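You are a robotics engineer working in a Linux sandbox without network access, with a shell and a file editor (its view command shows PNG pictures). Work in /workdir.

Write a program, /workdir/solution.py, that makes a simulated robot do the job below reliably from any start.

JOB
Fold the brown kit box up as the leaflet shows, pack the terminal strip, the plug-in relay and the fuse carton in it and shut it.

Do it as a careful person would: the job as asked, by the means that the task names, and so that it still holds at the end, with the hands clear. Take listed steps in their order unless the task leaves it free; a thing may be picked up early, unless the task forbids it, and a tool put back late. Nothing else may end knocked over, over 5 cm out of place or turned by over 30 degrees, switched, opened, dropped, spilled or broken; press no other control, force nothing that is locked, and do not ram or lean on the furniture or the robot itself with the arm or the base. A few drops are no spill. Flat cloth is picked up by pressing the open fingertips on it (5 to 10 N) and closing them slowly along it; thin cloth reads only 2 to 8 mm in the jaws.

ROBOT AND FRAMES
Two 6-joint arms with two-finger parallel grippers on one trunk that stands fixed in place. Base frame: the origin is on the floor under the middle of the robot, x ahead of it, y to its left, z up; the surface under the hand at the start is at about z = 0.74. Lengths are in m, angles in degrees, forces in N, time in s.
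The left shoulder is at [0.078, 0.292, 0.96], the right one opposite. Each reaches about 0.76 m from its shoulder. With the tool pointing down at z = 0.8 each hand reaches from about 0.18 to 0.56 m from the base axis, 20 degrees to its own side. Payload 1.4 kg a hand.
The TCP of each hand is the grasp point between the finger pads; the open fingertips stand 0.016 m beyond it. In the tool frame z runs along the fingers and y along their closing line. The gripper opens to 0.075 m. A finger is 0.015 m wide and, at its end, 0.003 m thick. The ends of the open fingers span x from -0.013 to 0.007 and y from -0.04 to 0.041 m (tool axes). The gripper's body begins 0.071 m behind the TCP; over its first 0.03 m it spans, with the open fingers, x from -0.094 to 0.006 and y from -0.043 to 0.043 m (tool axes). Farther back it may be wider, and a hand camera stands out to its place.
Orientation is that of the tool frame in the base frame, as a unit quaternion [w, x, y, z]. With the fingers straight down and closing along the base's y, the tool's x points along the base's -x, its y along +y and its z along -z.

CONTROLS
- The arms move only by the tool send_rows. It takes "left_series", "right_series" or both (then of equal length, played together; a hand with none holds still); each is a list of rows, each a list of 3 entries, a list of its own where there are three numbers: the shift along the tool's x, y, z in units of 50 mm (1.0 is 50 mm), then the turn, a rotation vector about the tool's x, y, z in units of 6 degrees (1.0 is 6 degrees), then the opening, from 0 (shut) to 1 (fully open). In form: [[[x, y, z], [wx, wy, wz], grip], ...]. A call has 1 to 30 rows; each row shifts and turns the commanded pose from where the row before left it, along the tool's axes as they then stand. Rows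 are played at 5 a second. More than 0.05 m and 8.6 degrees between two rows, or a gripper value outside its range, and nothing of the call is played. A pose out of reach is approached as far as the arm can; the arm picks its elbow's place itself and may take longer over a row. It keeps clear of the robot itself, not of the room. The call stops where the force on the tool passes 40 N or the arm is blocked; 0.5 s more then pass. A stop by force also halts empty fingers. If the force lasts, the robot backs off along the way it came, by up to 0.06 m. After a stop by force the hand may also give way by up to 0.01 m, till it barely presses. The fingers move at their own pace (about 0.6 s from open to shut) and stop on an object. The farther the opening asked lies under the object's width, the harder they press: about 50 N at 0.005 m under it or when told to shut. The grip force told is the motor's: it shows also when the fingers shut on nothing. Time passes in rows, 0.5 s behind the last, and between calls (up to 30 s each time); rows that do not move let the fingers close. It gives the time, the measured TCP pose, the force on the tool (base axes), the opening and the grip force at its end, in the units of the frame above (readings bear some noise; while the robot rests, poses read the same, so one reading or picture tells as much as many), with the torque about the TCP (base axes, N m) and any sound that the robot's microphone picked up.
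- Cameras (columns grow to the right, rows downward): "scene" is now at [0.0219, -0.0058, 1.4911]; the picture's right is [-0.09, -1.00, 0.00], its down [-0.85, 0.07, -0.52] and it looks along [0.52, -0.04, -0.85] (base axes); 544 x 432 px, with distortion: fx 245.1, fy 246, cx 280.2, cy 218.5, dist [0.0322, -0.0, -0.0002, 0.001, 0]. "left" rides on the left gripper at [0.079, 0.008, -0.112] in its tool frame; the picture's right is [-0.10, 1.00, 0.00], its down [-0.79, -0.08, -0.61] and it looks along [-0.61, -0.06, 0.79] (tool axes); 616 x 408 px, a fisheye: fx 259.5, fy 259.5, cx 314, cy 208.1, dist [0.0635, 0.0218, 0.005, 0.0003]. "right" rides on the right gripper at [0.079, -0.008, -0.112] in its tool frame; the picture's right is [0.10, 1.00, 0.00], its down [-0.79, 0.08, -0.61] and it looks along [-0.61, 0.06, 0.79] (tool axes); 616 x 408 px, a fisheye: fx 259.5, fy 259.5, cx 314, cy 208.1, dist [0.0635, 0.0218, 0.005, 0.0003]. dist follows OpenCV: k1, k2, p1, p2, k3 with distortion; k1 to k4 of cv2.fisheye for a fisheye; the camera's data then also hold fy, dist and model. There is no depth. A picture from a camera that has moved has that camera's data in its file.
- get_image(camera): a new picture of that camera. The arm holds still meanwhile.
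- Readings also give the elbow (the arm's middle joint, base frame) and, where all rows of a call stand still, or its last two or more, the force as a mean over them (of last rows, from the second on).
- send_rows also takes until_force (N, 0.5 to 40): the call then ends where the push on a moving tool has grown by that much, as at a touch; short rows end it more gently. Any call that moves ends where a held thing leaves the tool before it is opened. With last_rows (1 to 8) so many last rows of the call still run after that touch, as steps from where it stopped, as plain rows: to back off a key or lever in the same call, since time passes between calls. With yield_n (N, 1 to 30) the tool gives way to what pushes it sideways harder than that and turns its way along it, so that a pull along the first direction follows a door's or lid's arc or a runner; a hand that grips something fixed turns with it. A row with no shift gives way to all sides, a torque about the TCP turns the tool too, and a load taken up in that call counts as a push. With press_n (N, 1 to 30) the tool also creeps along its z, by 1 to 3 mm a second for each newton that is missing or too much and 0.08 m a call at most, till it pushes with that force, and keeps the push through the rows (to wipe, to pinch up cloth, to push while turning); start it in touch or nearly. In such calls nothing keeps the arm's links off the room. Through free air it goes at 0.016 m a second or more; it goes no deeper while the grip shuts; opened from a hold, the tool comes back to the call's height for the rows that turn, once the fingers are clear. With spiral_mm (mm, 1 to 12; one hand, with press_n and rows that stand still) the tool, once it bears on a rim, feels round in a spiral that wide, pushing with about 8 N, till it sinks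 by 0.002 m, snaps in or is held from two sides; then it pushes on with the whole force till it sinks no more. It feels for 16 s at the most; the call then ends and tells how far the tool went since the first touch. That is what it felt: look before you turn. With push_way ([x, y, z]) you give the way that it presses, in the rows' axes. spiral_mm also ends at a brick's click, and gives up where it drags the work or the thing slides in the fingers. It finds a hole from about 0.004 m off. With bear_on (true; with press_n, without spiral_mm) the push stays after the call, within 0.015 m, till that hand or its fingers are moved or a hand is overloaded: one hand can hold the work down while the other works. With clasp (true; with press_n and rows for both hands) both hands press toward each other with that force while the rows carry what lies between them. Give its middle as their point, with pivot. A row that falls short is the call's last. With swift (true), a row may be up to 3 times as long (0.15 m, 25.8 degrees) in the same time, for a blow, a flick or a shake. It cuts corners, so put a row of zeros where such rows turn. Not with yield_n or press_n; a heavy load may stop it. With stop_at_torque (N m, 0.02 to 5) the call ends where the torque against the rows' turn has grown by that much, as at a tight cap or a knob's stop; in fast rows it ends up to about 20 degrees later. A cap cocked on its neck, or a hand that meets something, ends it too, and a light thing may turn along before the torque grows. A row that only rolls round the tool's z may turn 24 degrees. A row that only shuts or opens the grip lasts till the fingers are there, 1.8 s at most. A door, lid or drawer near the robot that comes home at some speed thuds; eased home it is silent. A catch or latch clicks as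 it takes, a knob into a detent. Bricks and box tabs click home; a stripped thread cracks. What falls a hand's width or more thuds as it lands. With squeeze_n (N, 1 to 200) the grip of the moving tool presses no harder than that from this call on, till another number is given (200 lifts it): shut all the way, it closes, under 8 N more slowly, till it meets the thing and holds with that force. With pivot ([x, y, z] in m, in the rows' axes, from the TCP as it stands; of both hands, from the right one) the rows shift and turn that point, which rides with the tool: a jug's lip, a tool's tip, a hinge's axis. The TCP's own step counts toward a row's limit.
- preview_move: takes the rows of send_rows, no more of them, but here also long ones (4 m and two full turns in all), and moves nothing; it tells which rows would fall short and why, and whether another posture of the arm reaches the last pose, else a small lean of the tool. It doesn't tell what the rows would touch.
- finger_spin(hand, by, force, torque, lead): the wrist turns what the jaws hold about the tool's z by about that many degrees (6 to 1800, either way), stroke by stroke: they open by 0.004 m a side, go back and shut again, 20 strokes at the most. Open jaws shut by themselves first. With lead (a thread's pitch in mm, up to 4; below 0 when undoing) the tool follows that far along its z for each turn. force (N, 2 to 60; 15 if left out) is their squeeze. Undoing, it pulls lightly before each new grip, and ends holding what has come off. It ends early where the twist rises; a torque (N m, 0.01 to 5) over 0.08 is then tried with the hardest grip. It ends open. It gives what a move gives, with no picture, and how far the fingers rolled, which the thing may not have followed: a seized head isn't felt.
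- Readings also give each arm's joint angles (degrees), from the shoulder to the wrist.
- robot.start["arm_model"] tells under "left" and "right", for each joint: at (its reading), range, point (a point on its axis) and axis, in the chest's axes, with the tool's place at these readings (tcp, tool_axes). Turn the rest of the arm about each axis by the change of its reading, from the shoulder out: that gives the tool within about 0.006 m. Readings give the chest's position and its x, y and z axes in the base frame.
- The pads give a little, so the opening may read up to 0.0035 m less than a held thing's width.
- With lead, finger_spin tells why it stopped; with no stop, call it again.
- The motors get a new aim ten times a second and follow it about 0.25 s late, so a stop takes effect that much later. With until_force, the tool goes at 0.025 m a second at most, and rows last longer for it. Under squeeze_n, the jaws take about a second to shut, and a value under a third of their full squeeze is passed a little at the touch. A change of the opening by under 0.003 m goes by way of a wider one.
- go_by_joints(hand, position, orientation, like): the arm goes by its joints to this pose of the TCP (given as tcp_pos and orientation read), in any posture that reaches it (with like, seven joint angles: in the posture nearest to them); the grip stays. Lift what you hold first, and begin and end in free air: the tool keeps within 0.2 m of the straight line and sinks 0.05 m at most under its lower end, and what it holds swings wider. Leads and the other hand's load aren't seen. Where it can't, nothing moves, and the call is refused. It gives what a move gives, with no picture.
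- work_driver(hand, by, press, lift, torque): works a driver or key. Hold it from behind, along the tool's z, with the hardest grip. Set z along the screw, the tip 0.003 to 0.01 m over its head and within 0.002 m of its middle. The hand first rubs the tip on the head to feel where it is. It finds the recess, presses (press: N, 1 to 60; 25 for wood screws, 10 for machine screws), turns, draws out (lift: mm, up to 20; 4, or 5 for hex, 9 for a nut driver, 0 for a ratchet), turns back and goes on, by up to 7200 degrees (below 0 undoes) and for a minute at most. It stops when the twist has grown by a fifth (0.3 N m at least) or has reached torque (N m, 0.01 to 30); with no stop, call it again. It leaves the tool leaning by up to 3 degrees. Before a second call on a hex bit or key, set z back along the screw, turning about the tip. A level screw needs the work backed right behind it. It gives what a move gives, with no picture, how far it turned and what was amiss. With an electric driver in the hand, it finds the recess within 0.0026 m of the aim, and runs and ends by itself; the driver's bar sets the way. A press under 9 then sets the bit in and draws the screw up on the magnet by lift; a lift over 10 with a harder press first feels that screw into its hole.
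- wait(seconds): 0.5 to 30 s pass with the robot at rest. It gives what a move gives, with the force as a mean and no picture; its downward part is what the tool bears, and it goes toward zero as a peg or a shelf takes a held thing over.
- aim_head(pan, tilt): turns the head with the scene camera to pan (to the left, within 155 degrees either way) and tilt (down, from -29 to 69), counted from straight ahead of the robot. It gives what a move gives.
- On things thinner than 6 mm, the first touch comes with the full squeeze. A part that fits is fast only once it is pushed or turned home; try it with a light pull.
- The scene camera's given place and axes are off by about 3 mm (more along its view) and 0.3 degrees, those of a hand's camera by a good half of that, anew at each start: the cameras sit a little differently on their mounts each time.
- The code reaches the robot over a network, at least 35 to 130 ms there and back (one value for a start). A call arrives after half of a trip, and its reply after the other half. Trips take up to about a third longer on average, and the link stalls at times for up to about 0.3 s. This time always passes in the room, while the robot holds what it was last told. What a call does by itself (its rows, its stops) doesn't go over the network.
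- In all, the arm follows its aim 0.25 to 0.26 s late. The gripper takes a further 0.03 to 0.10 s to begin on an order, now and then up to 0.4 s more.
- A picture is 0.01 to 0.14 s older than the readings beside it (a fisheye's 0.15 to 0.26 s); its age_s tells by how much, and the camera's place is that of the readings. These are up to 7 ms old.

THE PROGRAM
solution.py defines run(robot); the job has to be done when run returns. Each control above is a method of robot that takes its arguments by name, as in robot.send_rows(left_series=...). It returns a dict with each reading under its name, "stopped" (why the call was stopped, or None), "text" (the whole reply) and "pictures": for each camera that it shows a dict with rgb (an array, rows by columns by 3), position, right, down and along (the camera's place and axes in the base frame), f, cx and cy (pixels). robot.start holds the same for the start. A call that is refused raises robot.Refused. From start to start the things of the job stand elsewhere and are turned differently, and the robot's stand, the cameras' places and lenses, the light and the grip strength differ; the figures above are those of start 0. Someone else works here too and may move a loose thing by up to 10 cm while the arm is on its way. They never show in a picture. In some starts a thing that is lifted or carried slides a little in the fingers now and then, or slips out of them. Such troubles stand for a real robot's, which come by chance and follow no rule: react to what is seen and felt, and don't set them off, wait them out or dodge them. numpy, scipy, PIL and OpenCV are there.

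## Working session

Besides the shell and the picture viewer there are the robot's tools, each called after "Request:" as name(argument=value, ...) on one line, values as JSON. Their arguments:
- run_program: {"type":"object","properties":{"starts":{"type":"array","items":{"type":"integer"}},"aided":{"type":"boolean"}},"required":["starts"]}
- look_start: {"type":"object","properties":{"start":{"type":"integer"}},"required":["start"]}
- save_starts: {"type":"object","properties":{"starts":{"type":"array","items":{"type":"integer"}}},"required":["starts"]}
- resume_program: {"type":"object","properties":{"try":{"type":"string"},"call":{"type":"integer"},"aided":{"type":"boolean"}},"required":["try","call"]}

Start 0 reads:
time: 0.0
left_tcp_pos: [0.2817, 0.1782, 0.9997]
left_orientation: [0.001, 0.0, 1.0, -0.005]
left_force: [-0.1, 0.5, 0.0]
left_moment: [-0.01, 0.02, 0.01]
left_finger_gap: 0.0749
left_gripper_force: 0.1
left_joint angles: [24.3, 4.2, 0.0, 95.8, 79.7, 89.5, 24.3]
left_elbow: [0.096, 0.284, 1.223]
right_tcp_pos: [0.3204, -0.0912, 0.9526]
right_orientation: [0.001, -0.001, 1.0, 0.006]
right_force: [0.4, -0.5, -0.4]
right_moment: [0.0, 0.02, 0.0]
right_finger_gap: 0.0749
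right_gripper_force: 0.0
right_joint angles: [34.2, 21.1, 0.0, 85.7, 72.7, 89.5, 34.1]
right_elbow: [0.1549, -0.235, 1.206]
chest position: [-0.0001, 0.0001, 0.96]
chest axes: [[1.0, 0.0, 0.0], [0.0, 1.0, 0.0], [0.0, 0.0, 1.0]]
head pan, tilt: [-4.9, 58.7]
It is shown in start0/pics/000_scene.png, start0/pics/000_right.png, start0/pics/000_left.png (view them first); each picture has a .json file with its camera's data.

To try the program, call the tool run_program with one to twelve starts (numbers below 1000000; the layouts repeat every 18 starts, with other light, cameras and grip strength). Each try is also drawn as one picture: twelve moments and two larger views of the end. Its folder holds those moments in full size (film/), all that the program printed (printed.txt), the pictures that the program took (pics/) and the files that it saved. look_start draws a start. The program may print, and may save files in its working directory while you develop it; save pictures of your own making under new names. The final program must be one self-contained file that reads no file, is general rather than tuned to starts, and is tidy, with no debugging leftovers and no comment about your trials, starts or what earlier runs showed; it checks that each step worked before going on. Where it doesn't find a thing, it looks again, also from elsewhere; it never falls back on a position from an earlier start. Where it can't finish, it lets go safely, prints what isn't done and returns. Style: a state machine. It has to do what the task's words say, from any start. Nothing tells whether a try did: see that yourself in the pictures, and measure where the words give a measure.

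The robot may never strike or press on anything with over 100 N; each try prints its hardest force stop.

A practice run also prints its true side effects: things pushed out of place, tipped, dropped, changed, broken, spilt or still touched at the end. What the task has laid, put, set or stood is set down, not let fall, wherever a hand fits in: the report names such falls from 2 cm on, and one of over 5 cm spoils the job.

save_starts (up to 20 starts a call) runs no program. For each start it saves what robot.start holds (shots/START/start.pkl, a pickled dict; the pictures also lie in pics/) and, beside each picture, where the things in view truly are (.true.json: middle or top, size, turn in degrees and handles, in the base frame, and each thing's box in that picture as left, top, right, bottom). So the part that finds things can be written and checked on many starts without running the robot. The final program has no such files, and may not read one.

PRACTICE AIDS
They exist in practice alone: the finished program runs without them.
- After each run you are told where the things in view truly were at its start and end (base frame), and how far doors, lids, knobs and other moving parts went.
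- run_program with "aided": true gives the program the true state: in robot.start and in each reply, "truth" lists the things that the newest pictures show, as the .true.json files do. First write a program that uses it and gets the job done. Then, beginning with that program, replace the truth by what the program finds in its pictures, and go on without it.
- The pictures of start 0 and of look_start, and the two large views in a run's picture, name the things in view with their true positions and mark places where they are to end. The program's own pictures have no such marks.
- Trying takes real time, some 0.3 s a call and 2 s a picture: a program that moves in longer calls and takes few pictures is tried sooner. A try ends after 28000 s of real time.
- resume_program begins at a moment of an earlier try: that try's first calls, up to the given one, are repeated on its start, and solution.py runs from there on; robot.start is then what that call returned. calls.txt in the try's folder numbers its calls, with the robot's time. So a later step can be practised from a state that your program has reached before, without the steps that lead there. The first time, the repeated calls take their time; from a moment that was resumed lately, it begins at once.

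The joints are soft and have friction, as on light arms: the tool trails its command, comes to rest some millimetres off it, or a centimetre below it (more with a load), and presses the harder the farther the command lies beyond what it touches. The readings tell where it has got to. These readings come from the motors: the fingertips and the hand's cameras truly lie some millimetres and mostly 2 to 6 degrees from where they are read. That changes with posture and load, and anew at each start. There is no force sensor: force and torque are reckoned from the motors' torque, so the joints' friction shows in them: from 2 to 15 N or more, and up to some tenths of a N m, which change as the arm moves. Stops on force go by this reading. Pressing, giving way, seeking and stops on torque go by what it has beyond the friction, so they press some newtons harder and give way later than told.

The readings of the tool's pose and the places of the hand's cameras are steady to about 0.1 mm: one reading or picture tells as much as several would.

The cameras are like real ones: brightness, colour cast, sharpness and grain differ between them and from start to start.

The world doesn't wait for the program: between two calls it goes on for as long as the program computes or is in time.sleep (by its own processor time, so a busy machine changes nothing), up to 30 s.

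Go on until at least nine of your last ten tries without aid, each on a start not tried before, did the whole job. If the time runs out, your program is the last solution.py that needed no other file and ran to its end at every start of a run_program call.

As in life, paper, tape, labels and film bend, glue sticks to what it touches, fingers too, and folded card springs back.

```bash
cd /workdir; ls -laR . | head -50; nproc; free -g; python3 -c "import numpy, scipy, cv2, PIL; print(numpy.__version__, scipy.__version__, cv2.__version__, PIL.__version__)"; python3 --version
```

```text
.:
total 16
drwxr-xr-x  4 agent agent 4096 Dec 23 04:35 .
drwxr-xr-x 22 root  root  4096 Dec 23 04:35 ..
drwxr-xr-x  2 agent agent 4096 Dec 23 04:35 pics
drwxr-xr-x  3 agent agent 4096 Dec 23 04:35 start0

./pics:
total 8
drwxr-xr-x 2 agent agent 4096 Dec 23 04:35 .
drwxr-xr-x 4 agent agent 4096 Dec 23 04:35 ..

./start0:
total 12
drwxr-xr-x 3 agent agent 4096 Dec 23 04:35 .
drwxr-xr-x 4 agent agent 4096 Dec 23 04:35 ..
drwxr-xr-x 2 agent agent 4096 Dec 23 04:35 pics

./start0/pics:
total 1104
drwxr-xr-x 2 agent agent   4096 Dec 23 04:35 .
drwxr-xr-x 3 agent agent   4096 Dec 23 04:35 ..
-rw-r--r-- 1 agent agent    273 Jan  1  1970 000_left.json
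-rw-r--r-- 1 agent agent 373522 Jan  1  1970 000_left.png
-rw-r--r-- 1 agent agent    272 Jan  1  1970 000_right.json
-rw-r--r-- 1 agent agent 358799 Jan  1  1970 000_right.png
-rw-r--r-- 1 agent agent    275 Jan  1  1970 000_scene.json
-rw-r--r-- 1 agent agent 372682 Jan  1  1970 000_scene.png
2
               total        used        free      shared  buff/cache   available
Mem:               3           0           3           0           0           3
Swap:              0           0           0
2.3.5 1.16.1 4.12.0 12.3.0
Python 3.13.15
```

View /workdir/start0/pics/000_scene.png

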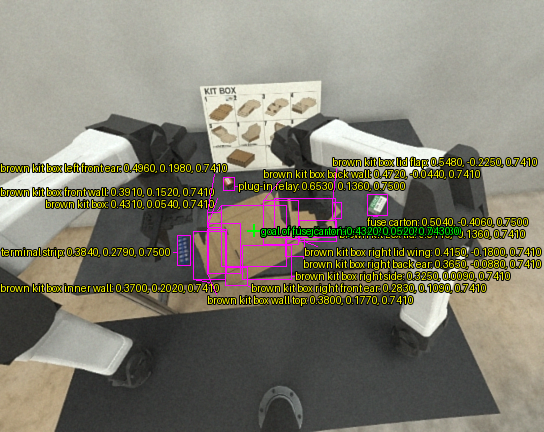

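View /workdir/start0/pics/000_right.png

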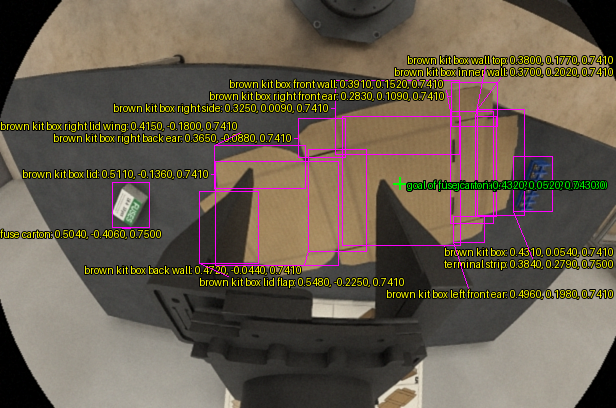

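View /workdir/start0/pics/000_left.png

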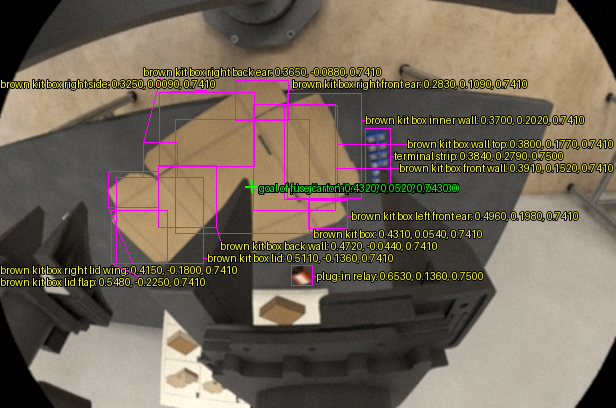

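Request:
save_starts(starts=[0,1,2,3,4,5,6,7,8,9,10,11,12,13,14,15,16,17])

```text
shots/0: start.pkl, pics/000_scene.true.json, pics/000_right.true.json, pics/000_left.true.json
shots/1: start.pkl, pics/000_scene.true.json, pics/000_right.true.json, pics/000_left.true.json
shots/2: start.pkl, pics/000_scene.true.json, pics/000_right.true.json, pics/000_left.true.json
shots/3: start.pkl, pics/000_scene.true.json, pics/000_right.true.json, pics/000_left.true.json
shots/4: start.pkl, pics/000_scene.true.json, pics/000_right.true.json, pics/000_left.true.json
shots/5: start.pkl, pics/000_scene.true.json, pics/000_right.true.json, pics/000_left.true.json
shots/6: start.pkl, pics/000_scene.true.json, pics/000_right.true.json, pics/000_left.true.json
shots/7: start.pkl, pics/000_scene.true.json, pics/000_right.true.json, pics/000_left.true.json
shots/8: start.pkl, pics/000_scene.true.json, pics/000_right.true.json, pics/000_left.true.json
shots/9: start.pkl, pics/000_scene.true.json, pics/000_right.true.json, pics/000_left.true.json
shots/10: start.pkl, pics/000_scene.true.json, pics/000_right.true.json, pics/000_left.true.json
shots/11: start.pkl, pics/000_scene.true.json, pics/000_right.true.json, pics/000_left.true.json
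shots/12: start.pkl, pics/000_scene.true.json, pics/000_right.true.json, pics/000_left.true.json
shots/13: start.pkl, pics/000_scene.true.json, pics/000_right.true.json, pics/000_left.true.json
shots/14: start.pkl, pics/000_scene.true.json, pics/000_right.true.json, pics/000_left.true.json
shots/15: start.pkl, pics/000_scene.true.json, pics/000_right.true.json, pics/000_left.true.json
shots/16: start.pkl, pics/000_scene.true.json, pics/000_right.true.json, pics/000_left.true.json
shots/17: start.pkl, pics/000_scene.true.json, pics/000_right.true.json, pics/000_left.true.json
```

```bash
cd /workdir; cat start0/pics/*.json; ls -R shots | head -40
```

```text
{"position": [0.2018, 0.1882, 1.1117], "right": [0.0997, 0.995, -0.0098], "down": [0.7854, -0.0726, 0.6147], "along": [0.6109, -0.0691, -0.7887], "f": 259.5, "cx": 314.0, "cy": 208.1, "fy": 259.5, "dist": [0.0635, 0.0218, 0.005, 0.0003], "model": "fisheye", "age_s": 0.199}{"position": [0.242, -0.1007, 1.0642], "right": [-0.0977, 0.9951, 0.0121], "down": [0.7859, 0.0697, 0.6144], "along": [0.6106, 0.0696, -0.7889], "f": 259.5, "cx": 314.0, "cy": 208.1, "fy": 259.5, "dist": [0.0635, 0.0218, 0.005, 0.0003], "model": "fisheye", "age_s": 0.178}{"position": [0.0219, -0.0058, 1.4911], "right": [-0.0851, -0.9964, 0.0], "down": [-0.8513, 0.0727, -0.5196], "along": [0.5177, -0.0442, -0.8544], "f": 245.1, "cx": 280.2, "cy": 218.5, "fy": 246.0, "dist": [0.0322, -0.0, -0.0002, 0.001, 0], "model": "radial", "age_s": 0.025}shots:
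0
1
10
11
12
13
14
15
16
17
2
3
4
5
6
7
8
9

shots/0:
pics
start.pkl

shots/0/pics:
000_left.json
000_left.png
000_left.true.json
000_right.json
000_right.png
000_right.true.json
000_scene.json
000_scene.png
000_scene.true.json

shots/1:
pics
start.pkl

shots/1/pics:
```

```bash
cd /workdir; python3 -c "
import json,pickle
for c in ['scene','left','right']:
    d=json.load(open(f'shots/0/pics/000_{c}.true.json'))
    print(c)
    for x in (d if isinstance(d,list) else d.items()): print('  ',x)
s=pickle.load(open('shots/0/start.pkl','rb'))
for k,v in s.items():
    if k=='pictures':
        for c,p in v.items(): print(c,{a:(b if a!='rgb' else b.shape) for a,b in p.items()})
    else: print(k,v)
"
```

```text
scene
   ('time_s', 0.0)
   ('things', [{'name': 'brown kit box', 'centre': [0.431, 0.054, 0.741], 'size': [0.183, 0.163, 0.003], 'yaw': -157.0, 'tilt': 0, 'foot_top_z': [0.74, 0.743], 'box': [221, 205, 286, 266]}, {'name': 'terminal strip', 'centre': [0.384, 0.279, 0.75], 'size': [0.09, 0.028, 0.021], 'yaw': -168.0, 'tilt': 0, 'foot_top_z': [0.74, 0.761], 'box': [177, 235, 190, 265]}, {'name': 'brown kit box inside', 'top': [0.432, 0.052, 0.743], 'size': [0.156, 0.126], 'yaw': -157.0}, {'name': 'plug-in relay', 'centre': [0.653, 0.136, 0.75], 'size': [0.046, 0.028, 0.021], 'yaw': -153.0, 'tilt': 0, 'foot_top_z': [0.74, 0.761], 'box': [223, 177, 234, 190]}, {'name': 'fuse carton', 'centre': [0.504, -0.406, 0.75], 'size': [0.07, 0.042, 0.021], 'yaw': -38.0, 'tilt': 0, 'foot_top_z': [0.74, 0.761], 'box': [367, 194, 387, 215]}, {'name': 'brown kit box right back ear', 'centre': [0.365, -0.088, 0.741], 'handles': [[0.377, -0.105, 0.741]], 'moves': 'turns', 'axis': [-0.92, -0.39, 0.0], 'pivot': [0.354, -0.063, 0.741], 'now': 0.0, 'shut_open': [90.0, 0.0], 'box': [285, 239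, 304, 256]}, {'name': 'brown kit box right side', 'centre': [0.325, 0.009, 0.741], 'moves': 'turns', 'axis': [-0.39, 0.92, 0.0], 'pivot': [0.347, 0.019, 0.741], 'now': 0.0, 'shut_open': [90.0, 0.0], 'box': [242, 245, 291, 279]}, {'name': 'brown kit box right lid wing', 'centre': [0.415, -0.18, 0.741], 'handles': [[0.406, -0.195, 0.741]], 'moves': 'turns', 'axis': [-0.39, 0.92, 0.0], 'pivot': [0.431, -0.17, 0.741], 'now': 0.0, 'shut_open': [90.0, 0.0], 'box': [299, 220, 336, 241]}, {'name': 'brown kit box back wall', 'centre': [0.472, -0.044, 0.741], 'moves': 'turns', 'axis': [-0.92, -0.39, 0.0], 'pivot': [0.463, -0.021, 0.741], 'now': -0.0, 'shut_open': [90.0, 0.0], 'box': [263, 200, 298, 244]}, {'name': 'brown kit box right front ear', 'centre': [0.283, 0.109, 0.741], 'handles': [[0.278, 0.131, 0.741]], 'moves': 'turns', 'axis': [0.92, 0.39, 0.0], 'pivot': [0.294, 0.081, 0.741], 'now': -0.0, 'shut_open': [90.0, 0.0], 'box': [225, 267, 247, 285]}, {'name': 'brown kit box inner wall', 'centre': [0.37, 0.202, 0.741], 'handles': [[0.364, 0.216, 0.741]], 'moves': 'turns', 'axis': [0.92, 0.39, 0.0], 'pivot': [0.379, 0.18, 0.741], 'now': 0.0, 'shut_open': [90.0, 0.0], 'box': [193, 231, 225, 279]}, {'name': 'brown kit box wall top', 'centre': [0.38, 0.177, 0.741], 'moves': 'turns', 'axis': [0.92, 0.39, 0.0], 'pivot': [0.381, 0.174, 0.741], 'now': -0.0, 'shut_open': [90.0, 0.0], 'box': [207, 229, 226, 273]}, {'name': 'brown kit box front wall', 'centre': [0.391, 0.152, 0.741], 'moves': 'turns', 'axis': [0.92, 0.39, 0.0], 'pivot': [0.4, 0.129, 0.741], 'now': -0.0, 'shut_open': [90.0, 0.0], 'box': [208, 223, 240, 273]}, {'name': 'brown kit box lid', 'centre': [0.511, -0.136, 0.741], 'moves': 'turns', 'axis': [-0.92, -0.39, 0.0], 'pivot': [0.481, -0.066, 0.741], 'now': 0.0, 'shut_open':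 [90.0, 0.0], 'box': [274, 198, 335, 237]}, {'name': 'brown kit box lid flap', 'centre': [0.548, -0.225, 0.741], 'handles': [[0.553, -0.236, 0.741]], 'moves': 'turns', 'axis': [-0.92, -0.39, 0.0], 'pivot': [0.54, -0.207, 0.741], 'now': 0.0, 'shut_open': [90.0, 0.0], 'box': [332, 202, 341, 218]}, {'name': 'brown kit box left front ear', 'centre': [0.496, 0.198, 0.741], 'handles': [[0.479, 0.215, 0.741]], 'moves': 'turns', 'axis': [0.92, 0.39, 0.0], 'pivot': [0.508, 0.171, 0.741], 'now': -0.0, 'shut_open': [90.0, 0.0], 'box': [207, 212, 221, 227]}])
left
   ('time_s', 0.0)
   ('things', [{'name': 'brown kit box', 'centre': [0.431, 0.054, 0.741], 'size': [0.183, 0.163, 0.003], 'yaw': -157.0, 'tilt': 0, 'foot_top_z': [0.74, 0.743], 'box': [175, 119, 309, 233]}, {'name': 'terminal strip', 'centre': [0.384, 0.279, 0.75], 'size': [0.09, 0.028, 0.021], 'yaw': -168.0, 'tilt': 0, 'foot_top_z': [0.74, 0.761], 'box': [365, 128, 390, 188]}, {'name': 'brown kit box inside', 'top': [0.432, 0.052, 0.743], 'size': [0.156, 0.126], 'yaw': -157.0}, {'name': 'plug-in relay', 'centre': [0.653, 0.136, 0.75], 'size': [0.046, 0.028, 0.021], 'yaw': -153.0, 'tilt': 0, 'foot_top_z': [0.74, 0.761], 'box': [291, 265, 312, 285]}, {'name': 'fuse carton', 'centre': [0.504, -0.406, 0.75], 'size': [0.07, 0.042, 0.021], 'yaw': -38.0, 'tilt': 0, 'foot_top_z': [0.74, 0.761]}, {'name': 'brown kit box right back ear', 'centre': [0.365, -0.088, 0.741], 'handles': [[0.377, -0.105, 0.741]], 'moves': 'turns', 'axis': [-0.92, -0.39, 0.0], 'pivot': [0.354, -0.063, 0.741], 'now': 0.0, 'shut_open': [90.0, 0.0], 'box': [143, 142, 177, 177]}, {'name': 'brown kit box right side', 'centre': [0.325, 0.009, 0.741], 'moves': 'turns', 'axis': [-0.39, 0.92, 0.0], 'pivot': [0.347, 0.019, 0.741], 'now': 0.0, 'shut_open': [90.0,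 0.0], 'box': [159, 92, 254, 166]}, {'name': 'brown kit box right lid wing', 'centre': [0.415, -0.18, 0.741], 'handles': [[0.406, -0.195, 0.741]], 'moves': 'turns', 'axis': [-0.39, 0.92, 0.0], 'pivot': [0.431, -0.17, 0.741], 'now': 0.0, 'shut_open': [90.0, 0.0], 'box': [108, 171, 158, 207]}, {'name': 'brown kit box back wall', 'centre': [0.472, -0.044, 0.741], 'moves': 'turns', 'axis': [-0.92, -0.39, 0.0], 'pivot': [0.463, -0.021, 0.741], 'now': -0.0, 'shut_open': [90.0, 0.0], 'box': [158, 165, 216, 227]}, {'name': 'brown kit box right front ear', 'centre': [0.283, 0.109, 0.741], 'handles': [[0.278, 0.131, 0.741]], 'moves': 'turns', 'axis': [0.92, 0.39, 0.0], 'pivot': [0.294, 0.081, 0.741], 'now': -0.0, 'shut_open': [90.0, 0.0], 'box': [235, 80, 288, 120]}, {'name': 'brown kit box inner wall', 'centre': [0.37, 0.202, 0.741], 'handles': [[0.364, 0.216, 0.741]], 'moves': 'turns', 'axis': [0.92, 0.39, 0.0], 'pivot': [0.379, 0.18, 0.741], 'now': 0.0, 'shut_open': [90.0, 0.0], 'box': [287, 93, 361, 198]}, {'name': 'brown kit box wall top', 'centre': [0.38, 0.177, 0.741], 'moves': 'turns', 'axis': [0.92, 0.39, 0.0], 'pivot': [0.381, 0.174, 0.741], 'now': -0.0, 'shut_open': [90.0, 0.0], 'box': [284, 105, 337, 199]}, {'name': 'brown kit box front wall', 'centre': [0.391, 0.152, 0.741], 'moves': 'turns', 'axis': [0.92, 0.39, 0.0], 'pivot': [0.4, 0.129, 0.741], 'now': -0.0, 'shut_open': [90.0, 0.0], 'box': [253, 104, 335, 210]}, {'name': 'brown kit box lid', 'centre': [0.511, -0.136, 0.741], 'moves': 'turns', 'axis': [-0.92, -0.39, 0.0], 'pivot': [0.481, -0.066, 0.741], 'now': 0.0, 'shut_open': [90.0, 0.0], 'box': [116, 177, 203, 263]}, {'name': 'brown kit box lid flap', 'centre': [0.548, -0.225, 0.741], 'handles': [[0.553, -0.236, 0.741]], 'moves': 'turns', 'axis': [-0.92, -0.39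, 0.0], 'pivot': [0.54, -0.207, 0.741], 'now': 0.0, 'shut_open': [90.0, 0.0], 'box': [111, 210, 167, 263]}, {'name': 'brown kit box left front ear', 'centre': [0.496, 0.198, 0.741], 'handles': [[0.479, 0.215, 0.741]], 'moves': 'turns', 'axis': [0.92, 0.39, 0.0], 'pivot': [0.508, 0.171, 0.741], 'now': -0.0, 'shut_open': [90.0, 0.0], 'box': [308, 200, 347, 228]}])
right
   ('time_s', 0.0)
   ('things', [{'name': 'brown kit box', 'centre': [0.431, 0.054, 0.741], 'size': [0.183, 0.163, 0.003], 'yaw': -157.0, 'tilt': 0, 'foot_top_z': [0.74, 0.743], 'box': [342, 116, 460, 245]}, {'name': 'terminal strip', 'centre': [0.384, 0.279, 0.75], 'size': [0.09, 0.028, 0.021], 'yaw': -168.0, 'tilt': 0, 'foot_top_z': [0.74, 0.761], 'box': [513, 156, 552, 211]}, {'name': 'brown kit box inside', 'top': [0.432, 0.052, 0.743], 'size': [0.156, 0.126], 'yaw': -157.0}, {'name': 'plug-in relay', 'centre': [0.653, 0.136, 0.75], 'size': [0.046, 0.028, 0.021], 'yaw': -153.0, 'tilt': 0, 'foot_top_z': [0.74, 0.761]}, {'name': 'fuse carton', 'centre': [0.504, -0.406, 0.75], 'size': [0.07, 0.042, 0.021], 'yaw': -38.0, 'tilt': 0, 'foot_top_z': [0.74, 0.761], 'box': [112, 182, 149, 227]}, {'name': 'brown kit box right back ear', 'centre': [0.365, -0.088, 0.741], 'handles': [[0.377, -0.105, 0.741]], 'moves': 'turns', 'axis': [-0.92, -0.39, 0.0], 'pivot': [0.354, -0.063, 0.741], 'now': 0.0, 'shut_open': [90.0, 0.0], 'box': [298, 118, 345, 157]}, {'name': 'brown kit box right side', 'centre': [0.325, 0.009, 0.741], 'moves': 'turns', 'axis': [-0.39, 0.92, 0.0], 'pivot': [0.347, 0.019, 0.741], 'now': 0.0, 'shut_open': [90.0, 0.0], 'box': [335, 80, 459, 154]}, {'name': 'brown kit box right lid wing', 'centre': [0.415, -0.18, 0.741], 'handles': [[0.406, -0.195, 0.741]], 'moves': 'turns', 'axis': [-0.39, 0.92, 0.0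], 'pivot': [0.431, -0.17, 0.741], 'now': 0.0, 'shut_open': [90.0, 0.0], 'box': [214, 145, 305, 188]}, {'name': 'brown kit box back wall', 'centre': [0.472, -0.044, 0.741], 'moves': 'turns', 'axis': [-0.92, -0.39, 0.0], 'pivot': [0.463, -0.021, 0.741], 'now': -0.0, 'shut_open': [90.0, 0.0], 'box': [308, 149, 366, 251]}, {'name': 'brown kit box right front ear', 'centre': [0.283, 0.109, 0.741], 'handles': [[0.278, 0.131, 0.741]], 'moves': 'turns', 'axis': [0.92, 0.39, 0.0], 'pivot': [0.294, 0.081, 0.741], 'now': -0.0, 'shut_open': [90.0, 0.0], 'box': [451, 82, 497, 126]}, {'name': 'brown kit box inner wall', 'centre': [0.37, 0.202, 0.741], 'handles': [[0.364, 0.216, 0.741]], 'moves': 'turns', 'axis': [0.92, 0.39, 0.0], 'pivot': [0.379, 0.18, 0.741], 'now': 0.0, 'shut_open': [90.0, 0.0], 'box': [477, 109, 524, 215]}, {'name': 'brown kit box wall top', 'centre': [0.38, 0.177, 0.741], 'moves': 'turns', 'axis': [0.92, 0.39, 0.0], 'pivot': [0.381, 0.174, 0.741], 'now': -0.0, 'shut_open': [90.0, 0.0], 'box': [475, 116, 496, 216]}, {'name': 'brown kit box front wall', 'centre': [0.391, 0.152, 0.741], 'moves': 'turns', 'axis': [0.92, 0.39, 0.0], 'pivot': [0.4, 0.129, 0.741], 'now': -0.0, 'shut_open': [90.0, 0.0], 'box': [450, 111, 493, 223]}, {'name': 'brown kit box lid', 'centre': [0.511, -0.136, 0.741], 'moves': 'turns', 'axis': [-0.92, -0.39, 0.0], 'pivot': [0.481, -0.066, 0.741], 'now': 0.0, 'shut_open': [90.0, 0.0], 'box': [215, 161, 338, 265]}, {'name': 'brown kit box lid flap', 'centre': [0.548, -0.225, 0.741], 'handles': [[0.553, -0.236, 0.741]], 'moves': 'turns', 'axis': [-0.92, -0.39, 0.0], 'pivot': [0.54, -0.207, 0.741], 'now': 0.0, 'shut_open': [90.0, 0.0], 'box': [199, 191, 258, 263]}, {'name': 'brown kit box left front ear', 'centre': [0.496, 0.198, 0.741], 'handles':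 [[0.479, 0.215, 0.741]], 'moves': 'turns', 'axis': [0.92, 0.39, 0.0], 'pivot': [0.508, 0.171, 0.741], 'now': -0.0, 'shut_open': [90.0, 0.0], 'box': [453, 216, 484, 242]}])
stopped None
text time: 0.0
left_tcp_pos: [0.2817, 0.1782, 0.9997]
left_orientation: [0.001, 0.0, 1.0, -0.005]
left_force: [-0.1, 0.5, 0.0]
left_moment: [-0.01, 0.02, 0.01]
left_finger_gap: 0.0749
left_gripper_force: 0.1
left_joint angles: [24.3, 4.2, 0.0, 95.8, 79.7, 89.5, 24.3]
left_elbow: [0.096, 0.284, 1.223]
right_tcp_pos: [0.3204, -0.0912, 0.9526]
right_orientation: [0.001, -0.001, 1.0, 0.006]
right_force: [0.4, -0.5, -0.4]
right_moment: [0.0, 0.02, 0.0]
right_finger_gap: 0.0749
right_gripper_force: 0.0
right_joint angles: [34.2, 21.1, 0.0, 85.7, 72.7, 89.5, 34.1]
right_elbow: [0.1549, -0.235, 1.206]
chest position: [-0.0001, 0.0001, 0.96]
chest axes: [[1.0, 0.0, 0.0], [0.0, 1.0, 0.0], [0.0, 0.0, 1.0]]
head pan, tilt: [-4.9, 58.7]
time 0.0
left_tcp_pos [0.2817, 0.1782, 0.9997]
left_orientation [0.001, 0.0, 1.0, -0.005]
left_force [-0.1, 0.5, 0.0]
left_moment [-0.01, 0.02, 0.01]
left_finger_gap 0.0749
left_gripper_force 0.1
left_joint angles [24.3, 4.2, 0.0, 95.8, 79.7, 89.5, 24.3]
left_elbow [0.096, 0.284, 1.223]
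right_tcp_pos [0.3204, -0.0912, 0.9526]
right_orientation [0.001, -0.001, 1.0, 0.006]
right_force [0.4, -0.5, -0.4]
right_moment [0.0, 0.02, 0.0]
right_finger_gap 0.0749
right_gripper_force 0.0
right_joint angles [34.2, 21.1, 0.0, 85.7, 72.7, 89.5, 34.1]
right_elbow [0.1549, -0.235, 1.206]
chest position [-0.0001, 0.0001, 0.96]
chest axes [[1.0, 0.0, 0.0], [0.0, 1.0, 0.0], [0.0, 0.0, 1.0]]
head pan, tilt [-4.9, 58.7]
scene {'position': array([ 0.0219, -0.0058,  1.4911]), 'right': array([-0.0851, -0.9964,  0.    ]), 'down': array([-0.8513,  0.0727, -0.5196]), 'along': array([ 0.5177, -0.0442, -0.8544]), 'f': 245.1, 'cx': 280.2, 'cy': 218.5, 'fy': 246.0, 'dist': array([ 0.0322, -0.    , -0.0002,  0.001 ,  0.    ]), 'model': 'radial', 'age_s': 0.025, 'rgb': (432, 544, 3)}
right {'position': array([ 0.242 , -0.1007,  1.0642]), 'right': array([-0.0977,  0.9951,  0.0121]), 'down': array([0.7859, 0.0697, 0.6144]), 'along': array([ 0.6106,  0.0696, -0.7889]), 'f': 259.5, 'cx': 314.0, 'cy': 208.1, 'fy': 259.5, 'dist': array([0.0635, 0.0218, 0.005 , 0.0003]), 'model': 'fisheye', 'age_s': 0.178, 'rgb': (408, 616, 3)}
left {'position': array([0.2018, 0.1882, 1.1117]), 'right': array([ 0.0997,  0.995 , -0.0098]), 'down': array([ 0.7854, -0.0726,  0.6147]), 'along': array([ 0.6109, -0.0691, -0.7887]), 'f': 259.5, 'cx': 314.0, 'cy': 208.1, 'fy': 259.5, 'dist': array([0.0635, 0.0218, 0.005 , 0.0003]), 'model': 'fisheye', 'age_s': 0.199, 'rgb': (408, 616, 3)}
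arm_model {'left': {'at': [24.33, 4.16, 0.0, 95.77, 79.7, 89.51, 24.32], 'range': [[-148.0, 173.0], [-88.0, 118.0], [0.0, 0.0], [2.0, 175.0], [-88.0, 88.0], [2.0, 178.0], [-118.0, 118.0]], 'point': [[0.06, 0.3, -0.0409], [0.0782, 0.2917, 0.0], [0.0782, 0.2917, 0.0], [0.0957, 0.2838, 0.2633], [0.325, 0.1802, 0.2802], [0.3614, 0.1637, 0.2064], [0.3255, 0.1796, 0.1709]], 'axis': [[0.0, 0.0, -1.0], [0.4119, 0.9112, 0.0], [0.0, 0.0, 0.0], [0.4119, 0.9112, 0.0], [0.4119, 0.9112, 0.0], [0.9112, -0.4119, 0.0065], [-0.0024, 0.0104, 0.9999]], 'slides': [False, False, False, False, False, False, False], 'tcp': [0.2818, 0.1783, 0.0398], 'tool_axes': [[-1.0, 0.0001, -0.0024], [0.0001, 0.9999, -0.0104], [0.0024, -0.0104, -0.9999]]}, 'right': {'at': [34.24, 21.13, 0.0, 85.67, 72.72, 89.49, 34.11], 'range': [[-148.0, 173.0], [-88.0, 118.0], [0.0, 0.0], [2.0, 175.0], [-88.0, 88.0], [2.0, 178.0], [-118.0, 118.0]], 'point': [[0.06, -0.3, -0.0409], [0.0765, -0.2887, 0.0], [0.0765, -0.2887, 0.0], [0.1552, -0.2352, 0.2463], [0.3634, -0.0935, 0.2329], [0.3966, -0.0709, 0.1592], [0.364, -0.0927, 0.1236]], 'axis': [[0.0, 0.0, 1.0], [-0.5626, 0.8267, 0.0], [0.0, 0.0, 0.0], [-0.5626, 0.8267, 0.0], [-0.5626, 0.8267, 0.0], [-0.8267, -0.5626, -0.0084], [0.0019, 0.0121, -0.9999]], 'slides': [False, False, False, False, False, False, False], 'tcp': [0.3203, -0.0912, -0.0075], 'tool_axes': [[-1.0, -0.0023, -0.0019], [-0.0023, 0.9999, 0.0121], [0.0019, 0.0121, -0.9999]]}}
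```

```bash
cd /workdir; mkdir -p w; python3 -c "
import cv2,numpy as np
ims=[cv2.imread(f'shots/{i}/pics/000_scene.png')[60:340,100:460] for i in range(18)]
rows=[np.hstack(ims[i*4:i*4+4]) for i in range(4)]
cv2.imwrite('w/m.png',np.vstack(rows))
im=cv2.imread('shots/0/pics/000_scene.png')[70:180,190:335]
cv2.imwrite('w/leaf.png',cv2.resize(im,None,fx=7,fy=7,interpolation=cv2.INTER_CUBIC))
"
```

```text
(no output)
```

View /workdir/w/m.png

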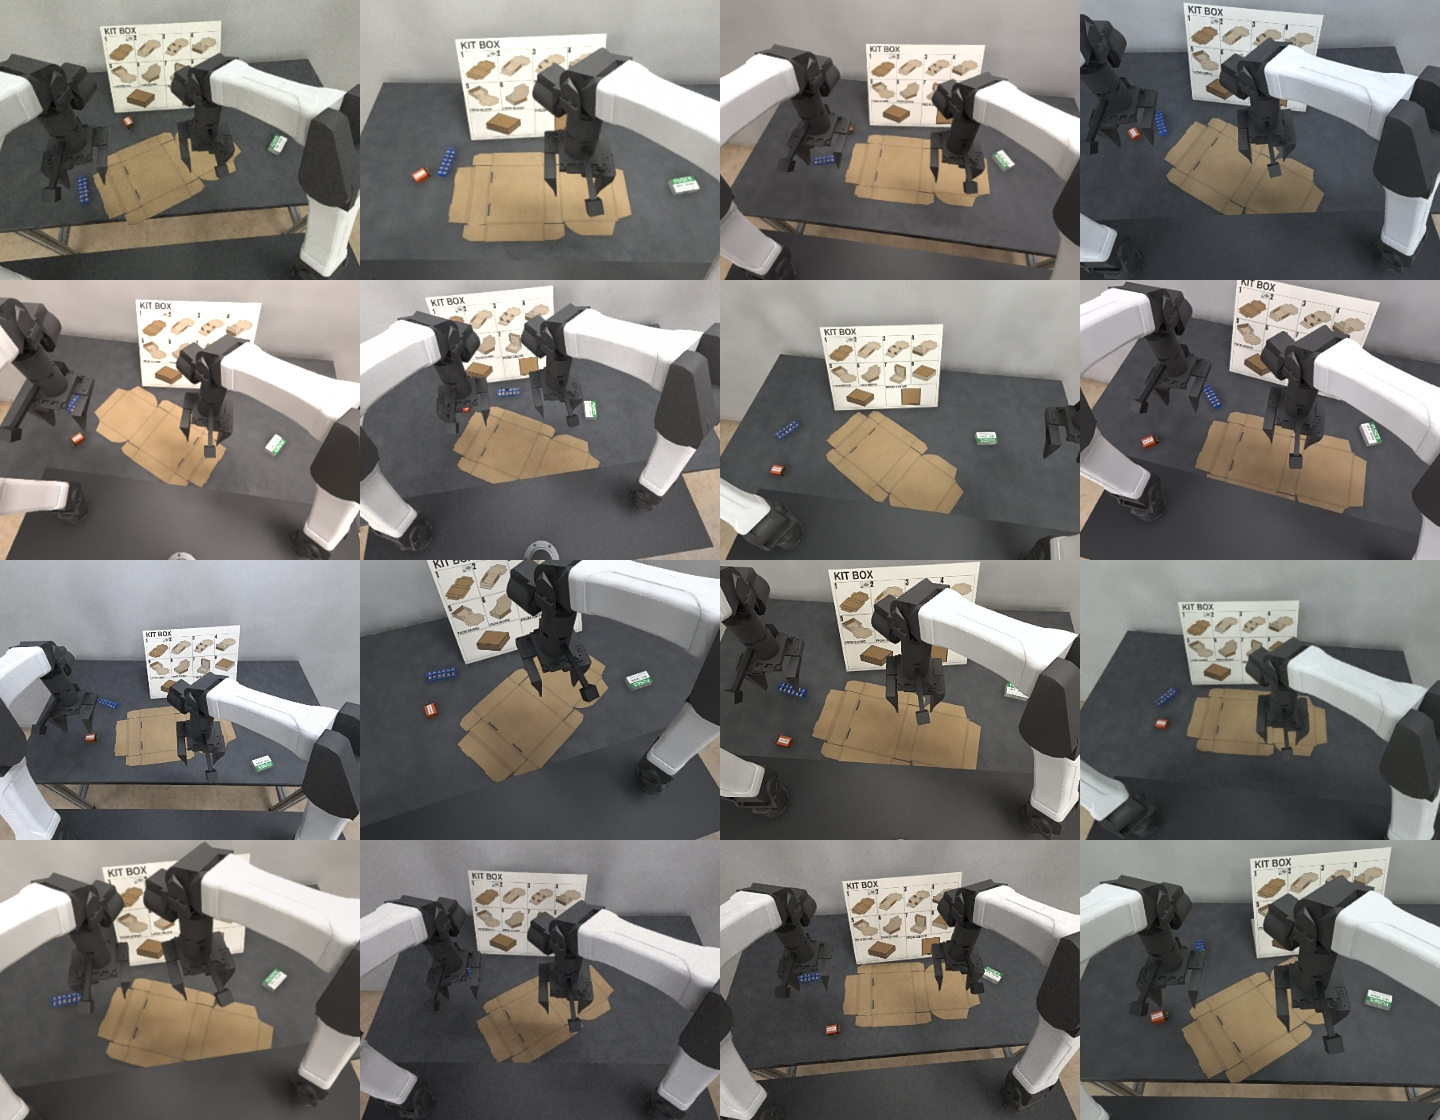

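```bash
cd /workdir; python3 -c "
import json,pickle,numpy as np
for i in range(18):
    T={}
    for c in ['scene','left','right']:
        d=json.load(open(f'shots/{i}/pics/000_{c}.true.json'))
        for x in d['things']: T[x['name']]=x
    s=pickle.load(open(f'shots/{i}/start.pkl','rb'))
    b=T['brown kit box']
    print(i,b['centre'],b['size'],b['yaw'],T['brown kit box inside']['size'],[ (T[n]['centre'],T[n]['yaw'],T[n]['size']) if n in T else None for n in ['terminal strip','plug-in relay','fuse carton']])
    print('      ',s['left_tcp_pos'],s['right_tcp_pos'],s['chest position'],s['pictures']['scene']['position'],s['pictures']['scene']['f'],s['head pan, tilt'], [n for n in T if 'kit box' not in n and n not in ['terminal strip','plug-in relay','fuse carton']])
"
python3 - <<'E'
import json,numpy as np
for i in [1,6,8,14]:
    T={}
    for c in ['scene','left','right']:
        d=json.load(open(f'/workdir/shots/{i}/pics/000_{c}.true.json'))
        for x in d['things']: T[x['name']]=x
    b=T['brown kit box']; a=np.radians(b['yaw']); R=np.array([[np.cos(a),-np.sin(a),0],[np.sin(a),np.cos(a),0],[0,0,1]])
    c=np.array(b['centre'])
    print(i)
    for n,x in T.items():
        if 'pivot' in x:
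            f=lambda p: np.round((R.T@(np.array(p)-c))*1000,0)
            print('  ',n,f(x['centre']),'piv',f(x['pivot']),'ax',np.round(R.T@x['axis'],1),[f(h) for h in x.get('handles',[])],x['shut_open'])
E
```

```text
0 [0.431, 0.054, 0.741] [0.183, 0.163, 0.003] -157.0 [0.156, 0.126] [([0.384, 0.279, 0.75], -168.0, [0.09, 0.028, 0.021]), ([0.653, 0.136, 0.75], -153.0, [0.046, 0.028, 0.021]), ([0.504, -0.406, 0.75], -38.0, [0.07, 0.042, 0.021])]
       [0.2817, 0.1782, 0.9997] [0.3204, -0.0912, 0.9526] [-0.0001, 0.0001, 0.96] [ 0.0219 -0.0058  1.4911] 245.1 [-4.9, 58.7] []
1 [0.376, 0.073, 0.741] [0.183, 0.163, 0.003] -179.0 [0.156, 0.126] [([0.473, 0.29, 0.75], 171.0, [0.09, 0.028, 0.021]), ([0.428, 0.355, 0.75], -50.0, [0.046, 0.028, 0.021]), ([0.4, -0.413, 0.75], -79.0, [0.07, 0.042, 0.021])]
       [0.2311, 0.4973, 1.0154] [0.2641, -0.0649, 0.9895] [-0.0001, -0.0001, 0.96] [2.3100e-02 8.0000e-04 1.4921e+00] 279.5 [0.7, 57.8] []
2 [0.471, 0.077, 0.741] [0.183, 0.163, 0.003] -179.0 [0.156, 0.126] [([0.462, 0.348, 0.75], 107.0, [0.09, 0.028, 0.021]), ([0.613, 0.302, 0.75], -148.0, [0.046, 0.028, 0.021]), ([0.542, -0.301, 0.75], 33.0, [0.07, 0.042, 0.021])]
       [0.3101, 0.2432, 0.9904] [0.3238, -0.078, 0.954] [-0.0001, 0.0001, 0.9599] [0.0236 0.0091 1.4934] 234.6 [7.5, 56.8] []
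3 [0.358, 0.101, 0.741] [0.183, 0.163, 0.003] 148.0 [0.156, 0.126] [([0.518, 0.327, 0.75], -160.0, [0.09, 0.028, 0.021]), ([0.481, 0.413, 0.75], 36.0, [0.046, 0.028, 0.021]), ([0.461, -0.443, 0.75], -52.0, [0.07, 0.042, 0.021])]
       [0.3173, 0.2829, 0.9716] [0.2713, -0.022, 0.953] [0.0002, -0.0001, 0.9602] [ 0.0157 -0.0025  1.4849] 247.3 [-2.3, 64.1] []
4 [0.35, 0.092, 0.741] [0.183, 0.163, 0.003] -26.0 [0.156, 0.126] [([0.462, 0.495, 0.75], 166.0, [0.09, 0.028, 0.021]), ([0.303, 0.435, 0.75], 138.0, [0.046, 0.028, 0.021]), ([0.379, -0.28, 0.75], 147.0, [0.07, 0.042, 0.021])]
       [0.2361, 0.3166, 1.0187] [0.2714, -0.0133, 0.9536] [-0.0001, 0.0001, 0.9601] [0.0146 0.0085 1.4844] 220.5 [8.0, 64.6] []
5 [0.315, 0.063, 0.741] [0.183, 0.163, 0.003] 149.0 [0.156, 0.126] [([0.55, 0.037, 0.75], 86.0, [0.09, 0.028, 0.021]), ([0.506, 0.215, 0.75], 51.0, [0.046, 0.028, 0.021]), ([0.416, -0.265, 0.75], 171.0, [0.07, 0.042, 0.021])]
       [0.3092, 0.1249, 0.954] [0.3131, -0.1066, 0.9524] [0.0001, 0.0, 0.9598] [ 0.0126 -0.0091  1.4828] 216.8 [-8.9, 66.1] []
6 [0.375, 0.141, 0.741] [0.183, 0.163, 0.003] 149.0 [0.156, 0.126] [([0.419, 0.499, 0.75], -38.0, [0.09, 0.028, 0.021]), ([0.256, 0.463, 0.75], -94.0, [0.046, 0.028, 0.021]), ([0.48, -0.253, 0.75], 99.0, [0.07, 0.042, 0.021])]
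       [0.2005, 0.6183, 0.9515] [0.3136, -0.3574, 0.9745] [-0.0, 0.0, 0.9599] [0.02   0.0086 1.4895] 225.3 [7.4, 60.1] []
7 [0.297, 0.098, 0.741] [0.183, 0.163, 0.003] -180.0 [0.156, 0.126] [([0.465, 0.314, 0.75], 45.0, [0.09, 0.028, 0.021]), ([0.253, 0.444, 0.75], -47.0, [0.046, 0.028, 0.021]), ([0.461, -0.225, 0.75], -154.0, [0.07, 0.042, 0.021])]
       [0.2992, 0.3022, 0.9517] [0.2726, 0.0089, 0.9536] [0.0001, -0.0001, 0.9601] [0.0135 0.0162 1.4849] 254.0 [15.2, 64.2] []
8 [0.494, 0.1, 0.741] [0.183, 0.163, 0.003] -172.0 [0.156, 0.126] [([0.651, 0.35, 0.75], -111.0, [0.09, 0.028, 0.021]), ([0.46, 0.376, 0.75], -83.0, [0.046, 0.028, 0.021]), ([0.354, -0.308, 0.75], 109.0, [0.07, 0.042, 0.021])]
       [0.3744, 0.3332, 0.9523] [0.2696, -0.0482, 0.9519] [0.0001, -0.0, 0.96] [2.7000e-02 1.1000e-03 1.4968e+00] 204.5 [0.9, 54.1] []
9 [0.349, -0.072, 0.741] [0.183, 0.163, 0.003] -150.0 [0.156, 0.126] [([0.581, 0.129, 0.75], 85.0, [0.09, 0.028, 0.021]), ([0.464, 0.182, 0.75], 6.0, [0.046, 0.028, 0.021]), ([0.357, -0.458, 0.75], 92.0, [0.07, 0.042, 0.021])]
       [0.2844, 0.4306, 1.0087] [0.2911, -0.1592, 0.9821] [0.0, 0.0002, 0.9598] [ 0.0116 -0.019   1.484 ] 269.5 [-18.3, 65.0] []
10 [0.315, 0.099, 0.741] [0.183, 0.163, 0.003] 170.0 [0.156, 0.126] [([0.416, 0.386, 0.75], 76.0, [0.09, 0.028, 0.021]), ([0.239, 0.372, 0.75], 78.0, [0.046, 0.028, 0.021]), ([0.456, -0.353, 0.75], -102.0, [0.07, 0.042, 0.021])]
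       [0.3129, 0.3138, 0.951] [0.2729, -0.0019, 0.9529] [0.0001, -0.0003, 0.9599] [0.0131 0.004  1.4828] 250.8 [3.9, 66.2] []
11 [0.444, 0.134, 0.741] [0.183, 0.163, 0.003] -179.0 [0.156, 0.126] [([0.509, 0.439, 0.75], -33.0, [0.09, 0.028, 0.021]), ([0.388, 0.418, 0.75], 89.0, [0.046, 0.028, 0.021]), ([0.631, -0.232, 0.75], 156.0, [0.07, 0.042, 0.021])]
       [0.2362, 0.6009, 0.9525] [0.2729, -0.0103, 0.9523] [-0.0001, -0.0, 0.9601] [0.0206 0.007  1.4899] 229.7 [6.0, 59.7] []
12 [0.313, -0.006, 0.741] [0.183, 0.163, 0.003] 157.0 [0.156, 0.126] [([0.44, 0.286, 0.75], -85.0, [0.09, 0.028, 0.021]), ([0.554, 0.158, 0.75], 175.0, [0.046, 0.028, 0.021]), ([0.408, -0.381, 0.75], -53.0, [0.07, 0.042, 0.021])]
       [0.3163, 0.1119, 0.952] [0.2612, -0.0841, 1.0065] [0.0001, -0.0001, 0.9601] [ 0.017  -0.0098  1.4867] 260.6 [-8.8, 62.5] []
13 [0.357, 0.029, 0.741] [0.183, 0.163, 0.003] -148.0 [0.156, 0.126] [([0.541, 0.273, 0.75], -151.0, [0.09, 0.028, 0.021]), ([0.394, 0.4, 0.75], 94.0, [0.046, 0.028, 0.021]), ([0.639, -0.394, 0.75], 8.0, [0.07, 0.042, 0.021])]
       [0.3215, 0.2237, 0.9517] [0.2673, -0.0584, 0.9752] [0.0001, -0.0001, 0.9601] [1.9400e-02 5.0000e-04 1.4883e+00] 224.3 [0.4, 61.1] []
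14 [0.471, -0.021, 0.741] [0.183, 0.163, 0.003] 178.0 [0.156, 0.126] [([0.563, 0.293, 0.75], 98.0, [0.09, 0.028, 0.021]), ([0.332, 0.194, 0.75], -84.0, [0.046, 0.028, 0.021]), ([0.509, -0.415, 0.75], -130.0, [0.07, 0.042, 0.021])]
       [0.3805, 0.2071, 0.9534] [0.3466, -0.1874, 0.9531] [-0.0, 0.0002, 0.96] [ 0.0202 -0.0056  1.4893] 225.7 [-4.8, 60.2] []
15 [0.407, 0.043, 0.741] [0.183, 0.163, 0.003] -146.0 [0.156, 0.126] [([0.661, 0.222, 0.75], 11.0, [0.09, 0.028, 0.021]), ([0.411, 0.31, 0.75], -68.0, [0.046, 0.028, 0.021]), ([0.481, -0.348, 0.75], 71.0, [0.07, 0.042, 0.021])]
       [0.3435, 0.1966, 0.9517] [0.2627, -0.0791, 1.0044] [0.0001, -0.0, 0.96] [2.2300e-02 1.3000e-03 1.4914e+00] 277.9 [1.1, 58.5] []
16 [0.354, 0.147, 0.741] [0.183, 0.163, 0.003] -175.0 [0.156, 0.126] [([0.551, 0.376, 0.75], -83.0, [0.09, 0.028, 0.021]), ([0.451, 0.382, 0.75], 2.0, [0.046, 0.028, 0.021]), ([0.486, -0.447, 0.75], 37.0, [0.07, 0.042, 0.021])]
       [0.3396, 0.28, 0.9756] [0.2721, -0.0063, 0.9789] [0.0002, -0.0002, 0.9601] [ 0.0181 -0.0046  1.4873] 236.1 [-4.1, 62.0] []
17 [0.474, -0.143, 0.741] [0.183, 0.163, 0.003] -25.0 [0.156, 0.126] [([0.617, 0.302, 0.75], -91.0, [0.09, 0.028, 0.021]), ([0.534, 0.384, 0.75], -99.0, [0.046, 0.028, 0.021]), ([0.627, -0.397, 0.75], 137.0, [0.07, 0.042, 0.021])]
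       [0.326, 0.5236, 0.9557] [0.2987, -0.1468, 1.0181] [0.0001, 0.0, 0.96] [0.0225 0.0015 1.4915] 224.3 [1.3, 58.4] []
1
   brown kit box right back ear [115. 106.   0.] piv [116.  79.   0.] ax [1. 0. 0.] [array([111., 126.,   0.])] [90.0, 0.0]
   brown kit box right lid wing [105. 210.   0.] piv [ 87. 208.   0.] ax [ 0. -1.  0.] [array([119., 221.,   0.])] [90.0, 0.0]
   brown kit box back wall [ -0. 106.   0.] piv [ 0. 82.  0.] ax [1. 0. 0.] [] [90.0, 0.0]
   brown kit box lid [ -0. 207.   0.] piv [  0. 130.   0.] ax [1. 0. 0.] [] [90.0, 0.0]
   brown kit box right side [116.   1.   0.] piv [92.  0.  0.] ax [ 0. -1.  0.] [] [90.0, 0.0]
   brown kit box lid flap [ -1. 303.   0.] piv [ -1. 283.   0.] ax [1. 0. 0.] [array([ -1., 315.,   0.])] [90.0, 0.0]
   brown kit box left lid wing [-106.  209.    0.] piv [-87. 207.   0.] ax [-0.  1.  0.] [array([-119.,  220.,    0.])] [90.0, 0.0]
   brown kit box left back ear [-115.  105.    0.] piv [-117.   78.    0.] ax [1. 0. 0.] [array([-106.,  126.,    0.])] [90.0, 0.0]
   brown kit box right front ear [ 116. -107.    0.] piv [117. -77.   0.] ax [-1. -0.  0.] [array([ 112., -129.,    0.])] [90.0, 0.0]
   brown kit box left side [-115.    0.    0.] piv [-91.  -0.   0.] ax [-0.  1.  0.] [] [90.0, 0.0]
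   brown kit box front wall [   1. -105.    0.] piv [  1. -81.   0.] ax [-1. -0.  0.] [] [90.0, 0.0]
6
   brown kit box lid flap [  3. 303.   0.] piv [  3. 283.   0.] ax [ 1. -0.  0.] [array([  2., 315.,   0.])] [90.0, 0.0]
   brown kit box left lid wing [-104.  210.    0.] piv [-85. 208.   0.] ax [0. 1. 0.] [array([-117.,  222.,    0.])] [90.0, 0.0]
   brown kit box lid [  2. 206.   0.] piv [  1. 130.   0.] ax [ 1. -0.  0.] [] [90.0, 0.0]
   brown kit box right front ear [ 114. -109.    0.] piv [115. -79.   0.] ax [-1.  0.  0.] [array([ 110., -131.,    0.])] [90.0, 0.0]
   brown kit box left back ear [-115.  106.    0.] piv [-116.   80.    0.] ax [ 1. -0.  0.] [array([-105.,  127.,    0.])] [90.0, 0.0]
8
   brown kit box inner wall [  -0. -161.    0.] piv [   0. -136.    0.] ax [-1. -0.  0.] [array([   1., -176.,    0.])] [90.0, 0.0]
   brown kit box right back ear [116. 105.   0.] piv [116.  79.   0.] ax [1. 0. 0.] [array([111., 126.,   0.])] [90.0, 0.0]
   brown kit box right front ear [ 115. -107.    0.] piv [116. -78.   0.] ax [-1. -0.  0.] [array([ 111., -130.,    0.])] [90.0, 0.0]
   brown kit box wall top [   0. -133.    0.] piv [   0. -129.    0.] ax [-1. -0.  0.] [] [90.0, 0.0]
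   brown kit box right lid wing [105. 209.   0.] piv [ 87. 207.   0.] ax [ 0. -1.  0.] [array([119., 221.,   0.])] [90.0, 0.0]
   brown kit box front wall [   0. -106.    0.] piv [ -0. -82.   0.] ax [-1. -0.  0.] [] [90.0, 0.0]
   brown kit box right side [116.  -0.   0.] piv [92.  0.  0.] ax [ 0. -1.  0.] [] [90.0, 0.0]
   brown kit box back wall [ -0. 106.   0.] piv [ 0. 82.  0.] ax [1. 0. 0.] [] [90.0, 0.0]
   brown kit box left front ear [-115. -108.    0.] piv [-116.  -79.    0.] ax [-1. -0.  0.] [array([-105., -131.,    0.])] [90.0, 0.0]
   brown kit box lid [ -0. 206.   0.] piv [ -0. 129.   0.] ax [1. 0. 0.] [] [90.0, 0.0]
   brown kit box lid flap [  0. 302.   0.] piv [ -1. 283.   0.] ax [1. 0. 0.] [array([ -0., 314.,   0.])] [90.0, 0.0]
14
   brown kit box right lid wing [104. 210.   0.] piv [ 86. 207.   0.] ax [ 0. -1.  0.] [array([117., 221.,   0.])] [90.0, 0.0]
   brown kit box right back ear [114. 106.   0.] piv [115.  79.   0.] ax [1. 0. 0.] [array([111., 126.,   0.])] [90.0, 0.0]
   brown kit box inner wall [   1. -160.    0.] piv [   1. -136.    0.] ax [-1. -0.  0.] [array([   0., -175.,    0.])] [90.0, 0.0]
   brown kit box right front ear [ 116. -107.    0.] piv [117. -77.   0.] ax [-1. -0.  0.] [array([ 112., -129.,    0.])] [90.0, 0.0]
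   brown kit box lid [ -1. 206.   0.] piv [ -1. 130.   0.] ax [1. 0. 0.] [] [90.0, 0.0]
   brown kit box wall top [   1. -133.    0.] piv [   1. -129.    0.] ax [-1. -0.  0.] [] [90.0, 0.0]
   brown kit box back wall [ -1. 106.   0.] piv [-1. 82.  0.] ax [1. 0. 0.] [] [90.0, 0.0]
   brown kit box front wall [  -0. -106.    0.] piv [ -0. -81.   0.] ax [-1. -0.  0.] [] [90.0, 0.0]
   brown kit box right side [115.   1.   0.] piv [91.  0.  0.] ax [ 0. -1.  0.] [] [90.0, 0.0]
   brown kit box lid flap [ -2. 302.   0.] piv [ -2. 283.   0.] ax [1. 0. 0.] [array([ -2., 315.,   0.])] [90.0, 0.0]
   brown kit box left lid wing [-106.  209.    0.] piv [-88. 206.   0.] ax [-0.  1.  0.] [array([-121.,  220.,    0.])] [90.0, 0.0]
```

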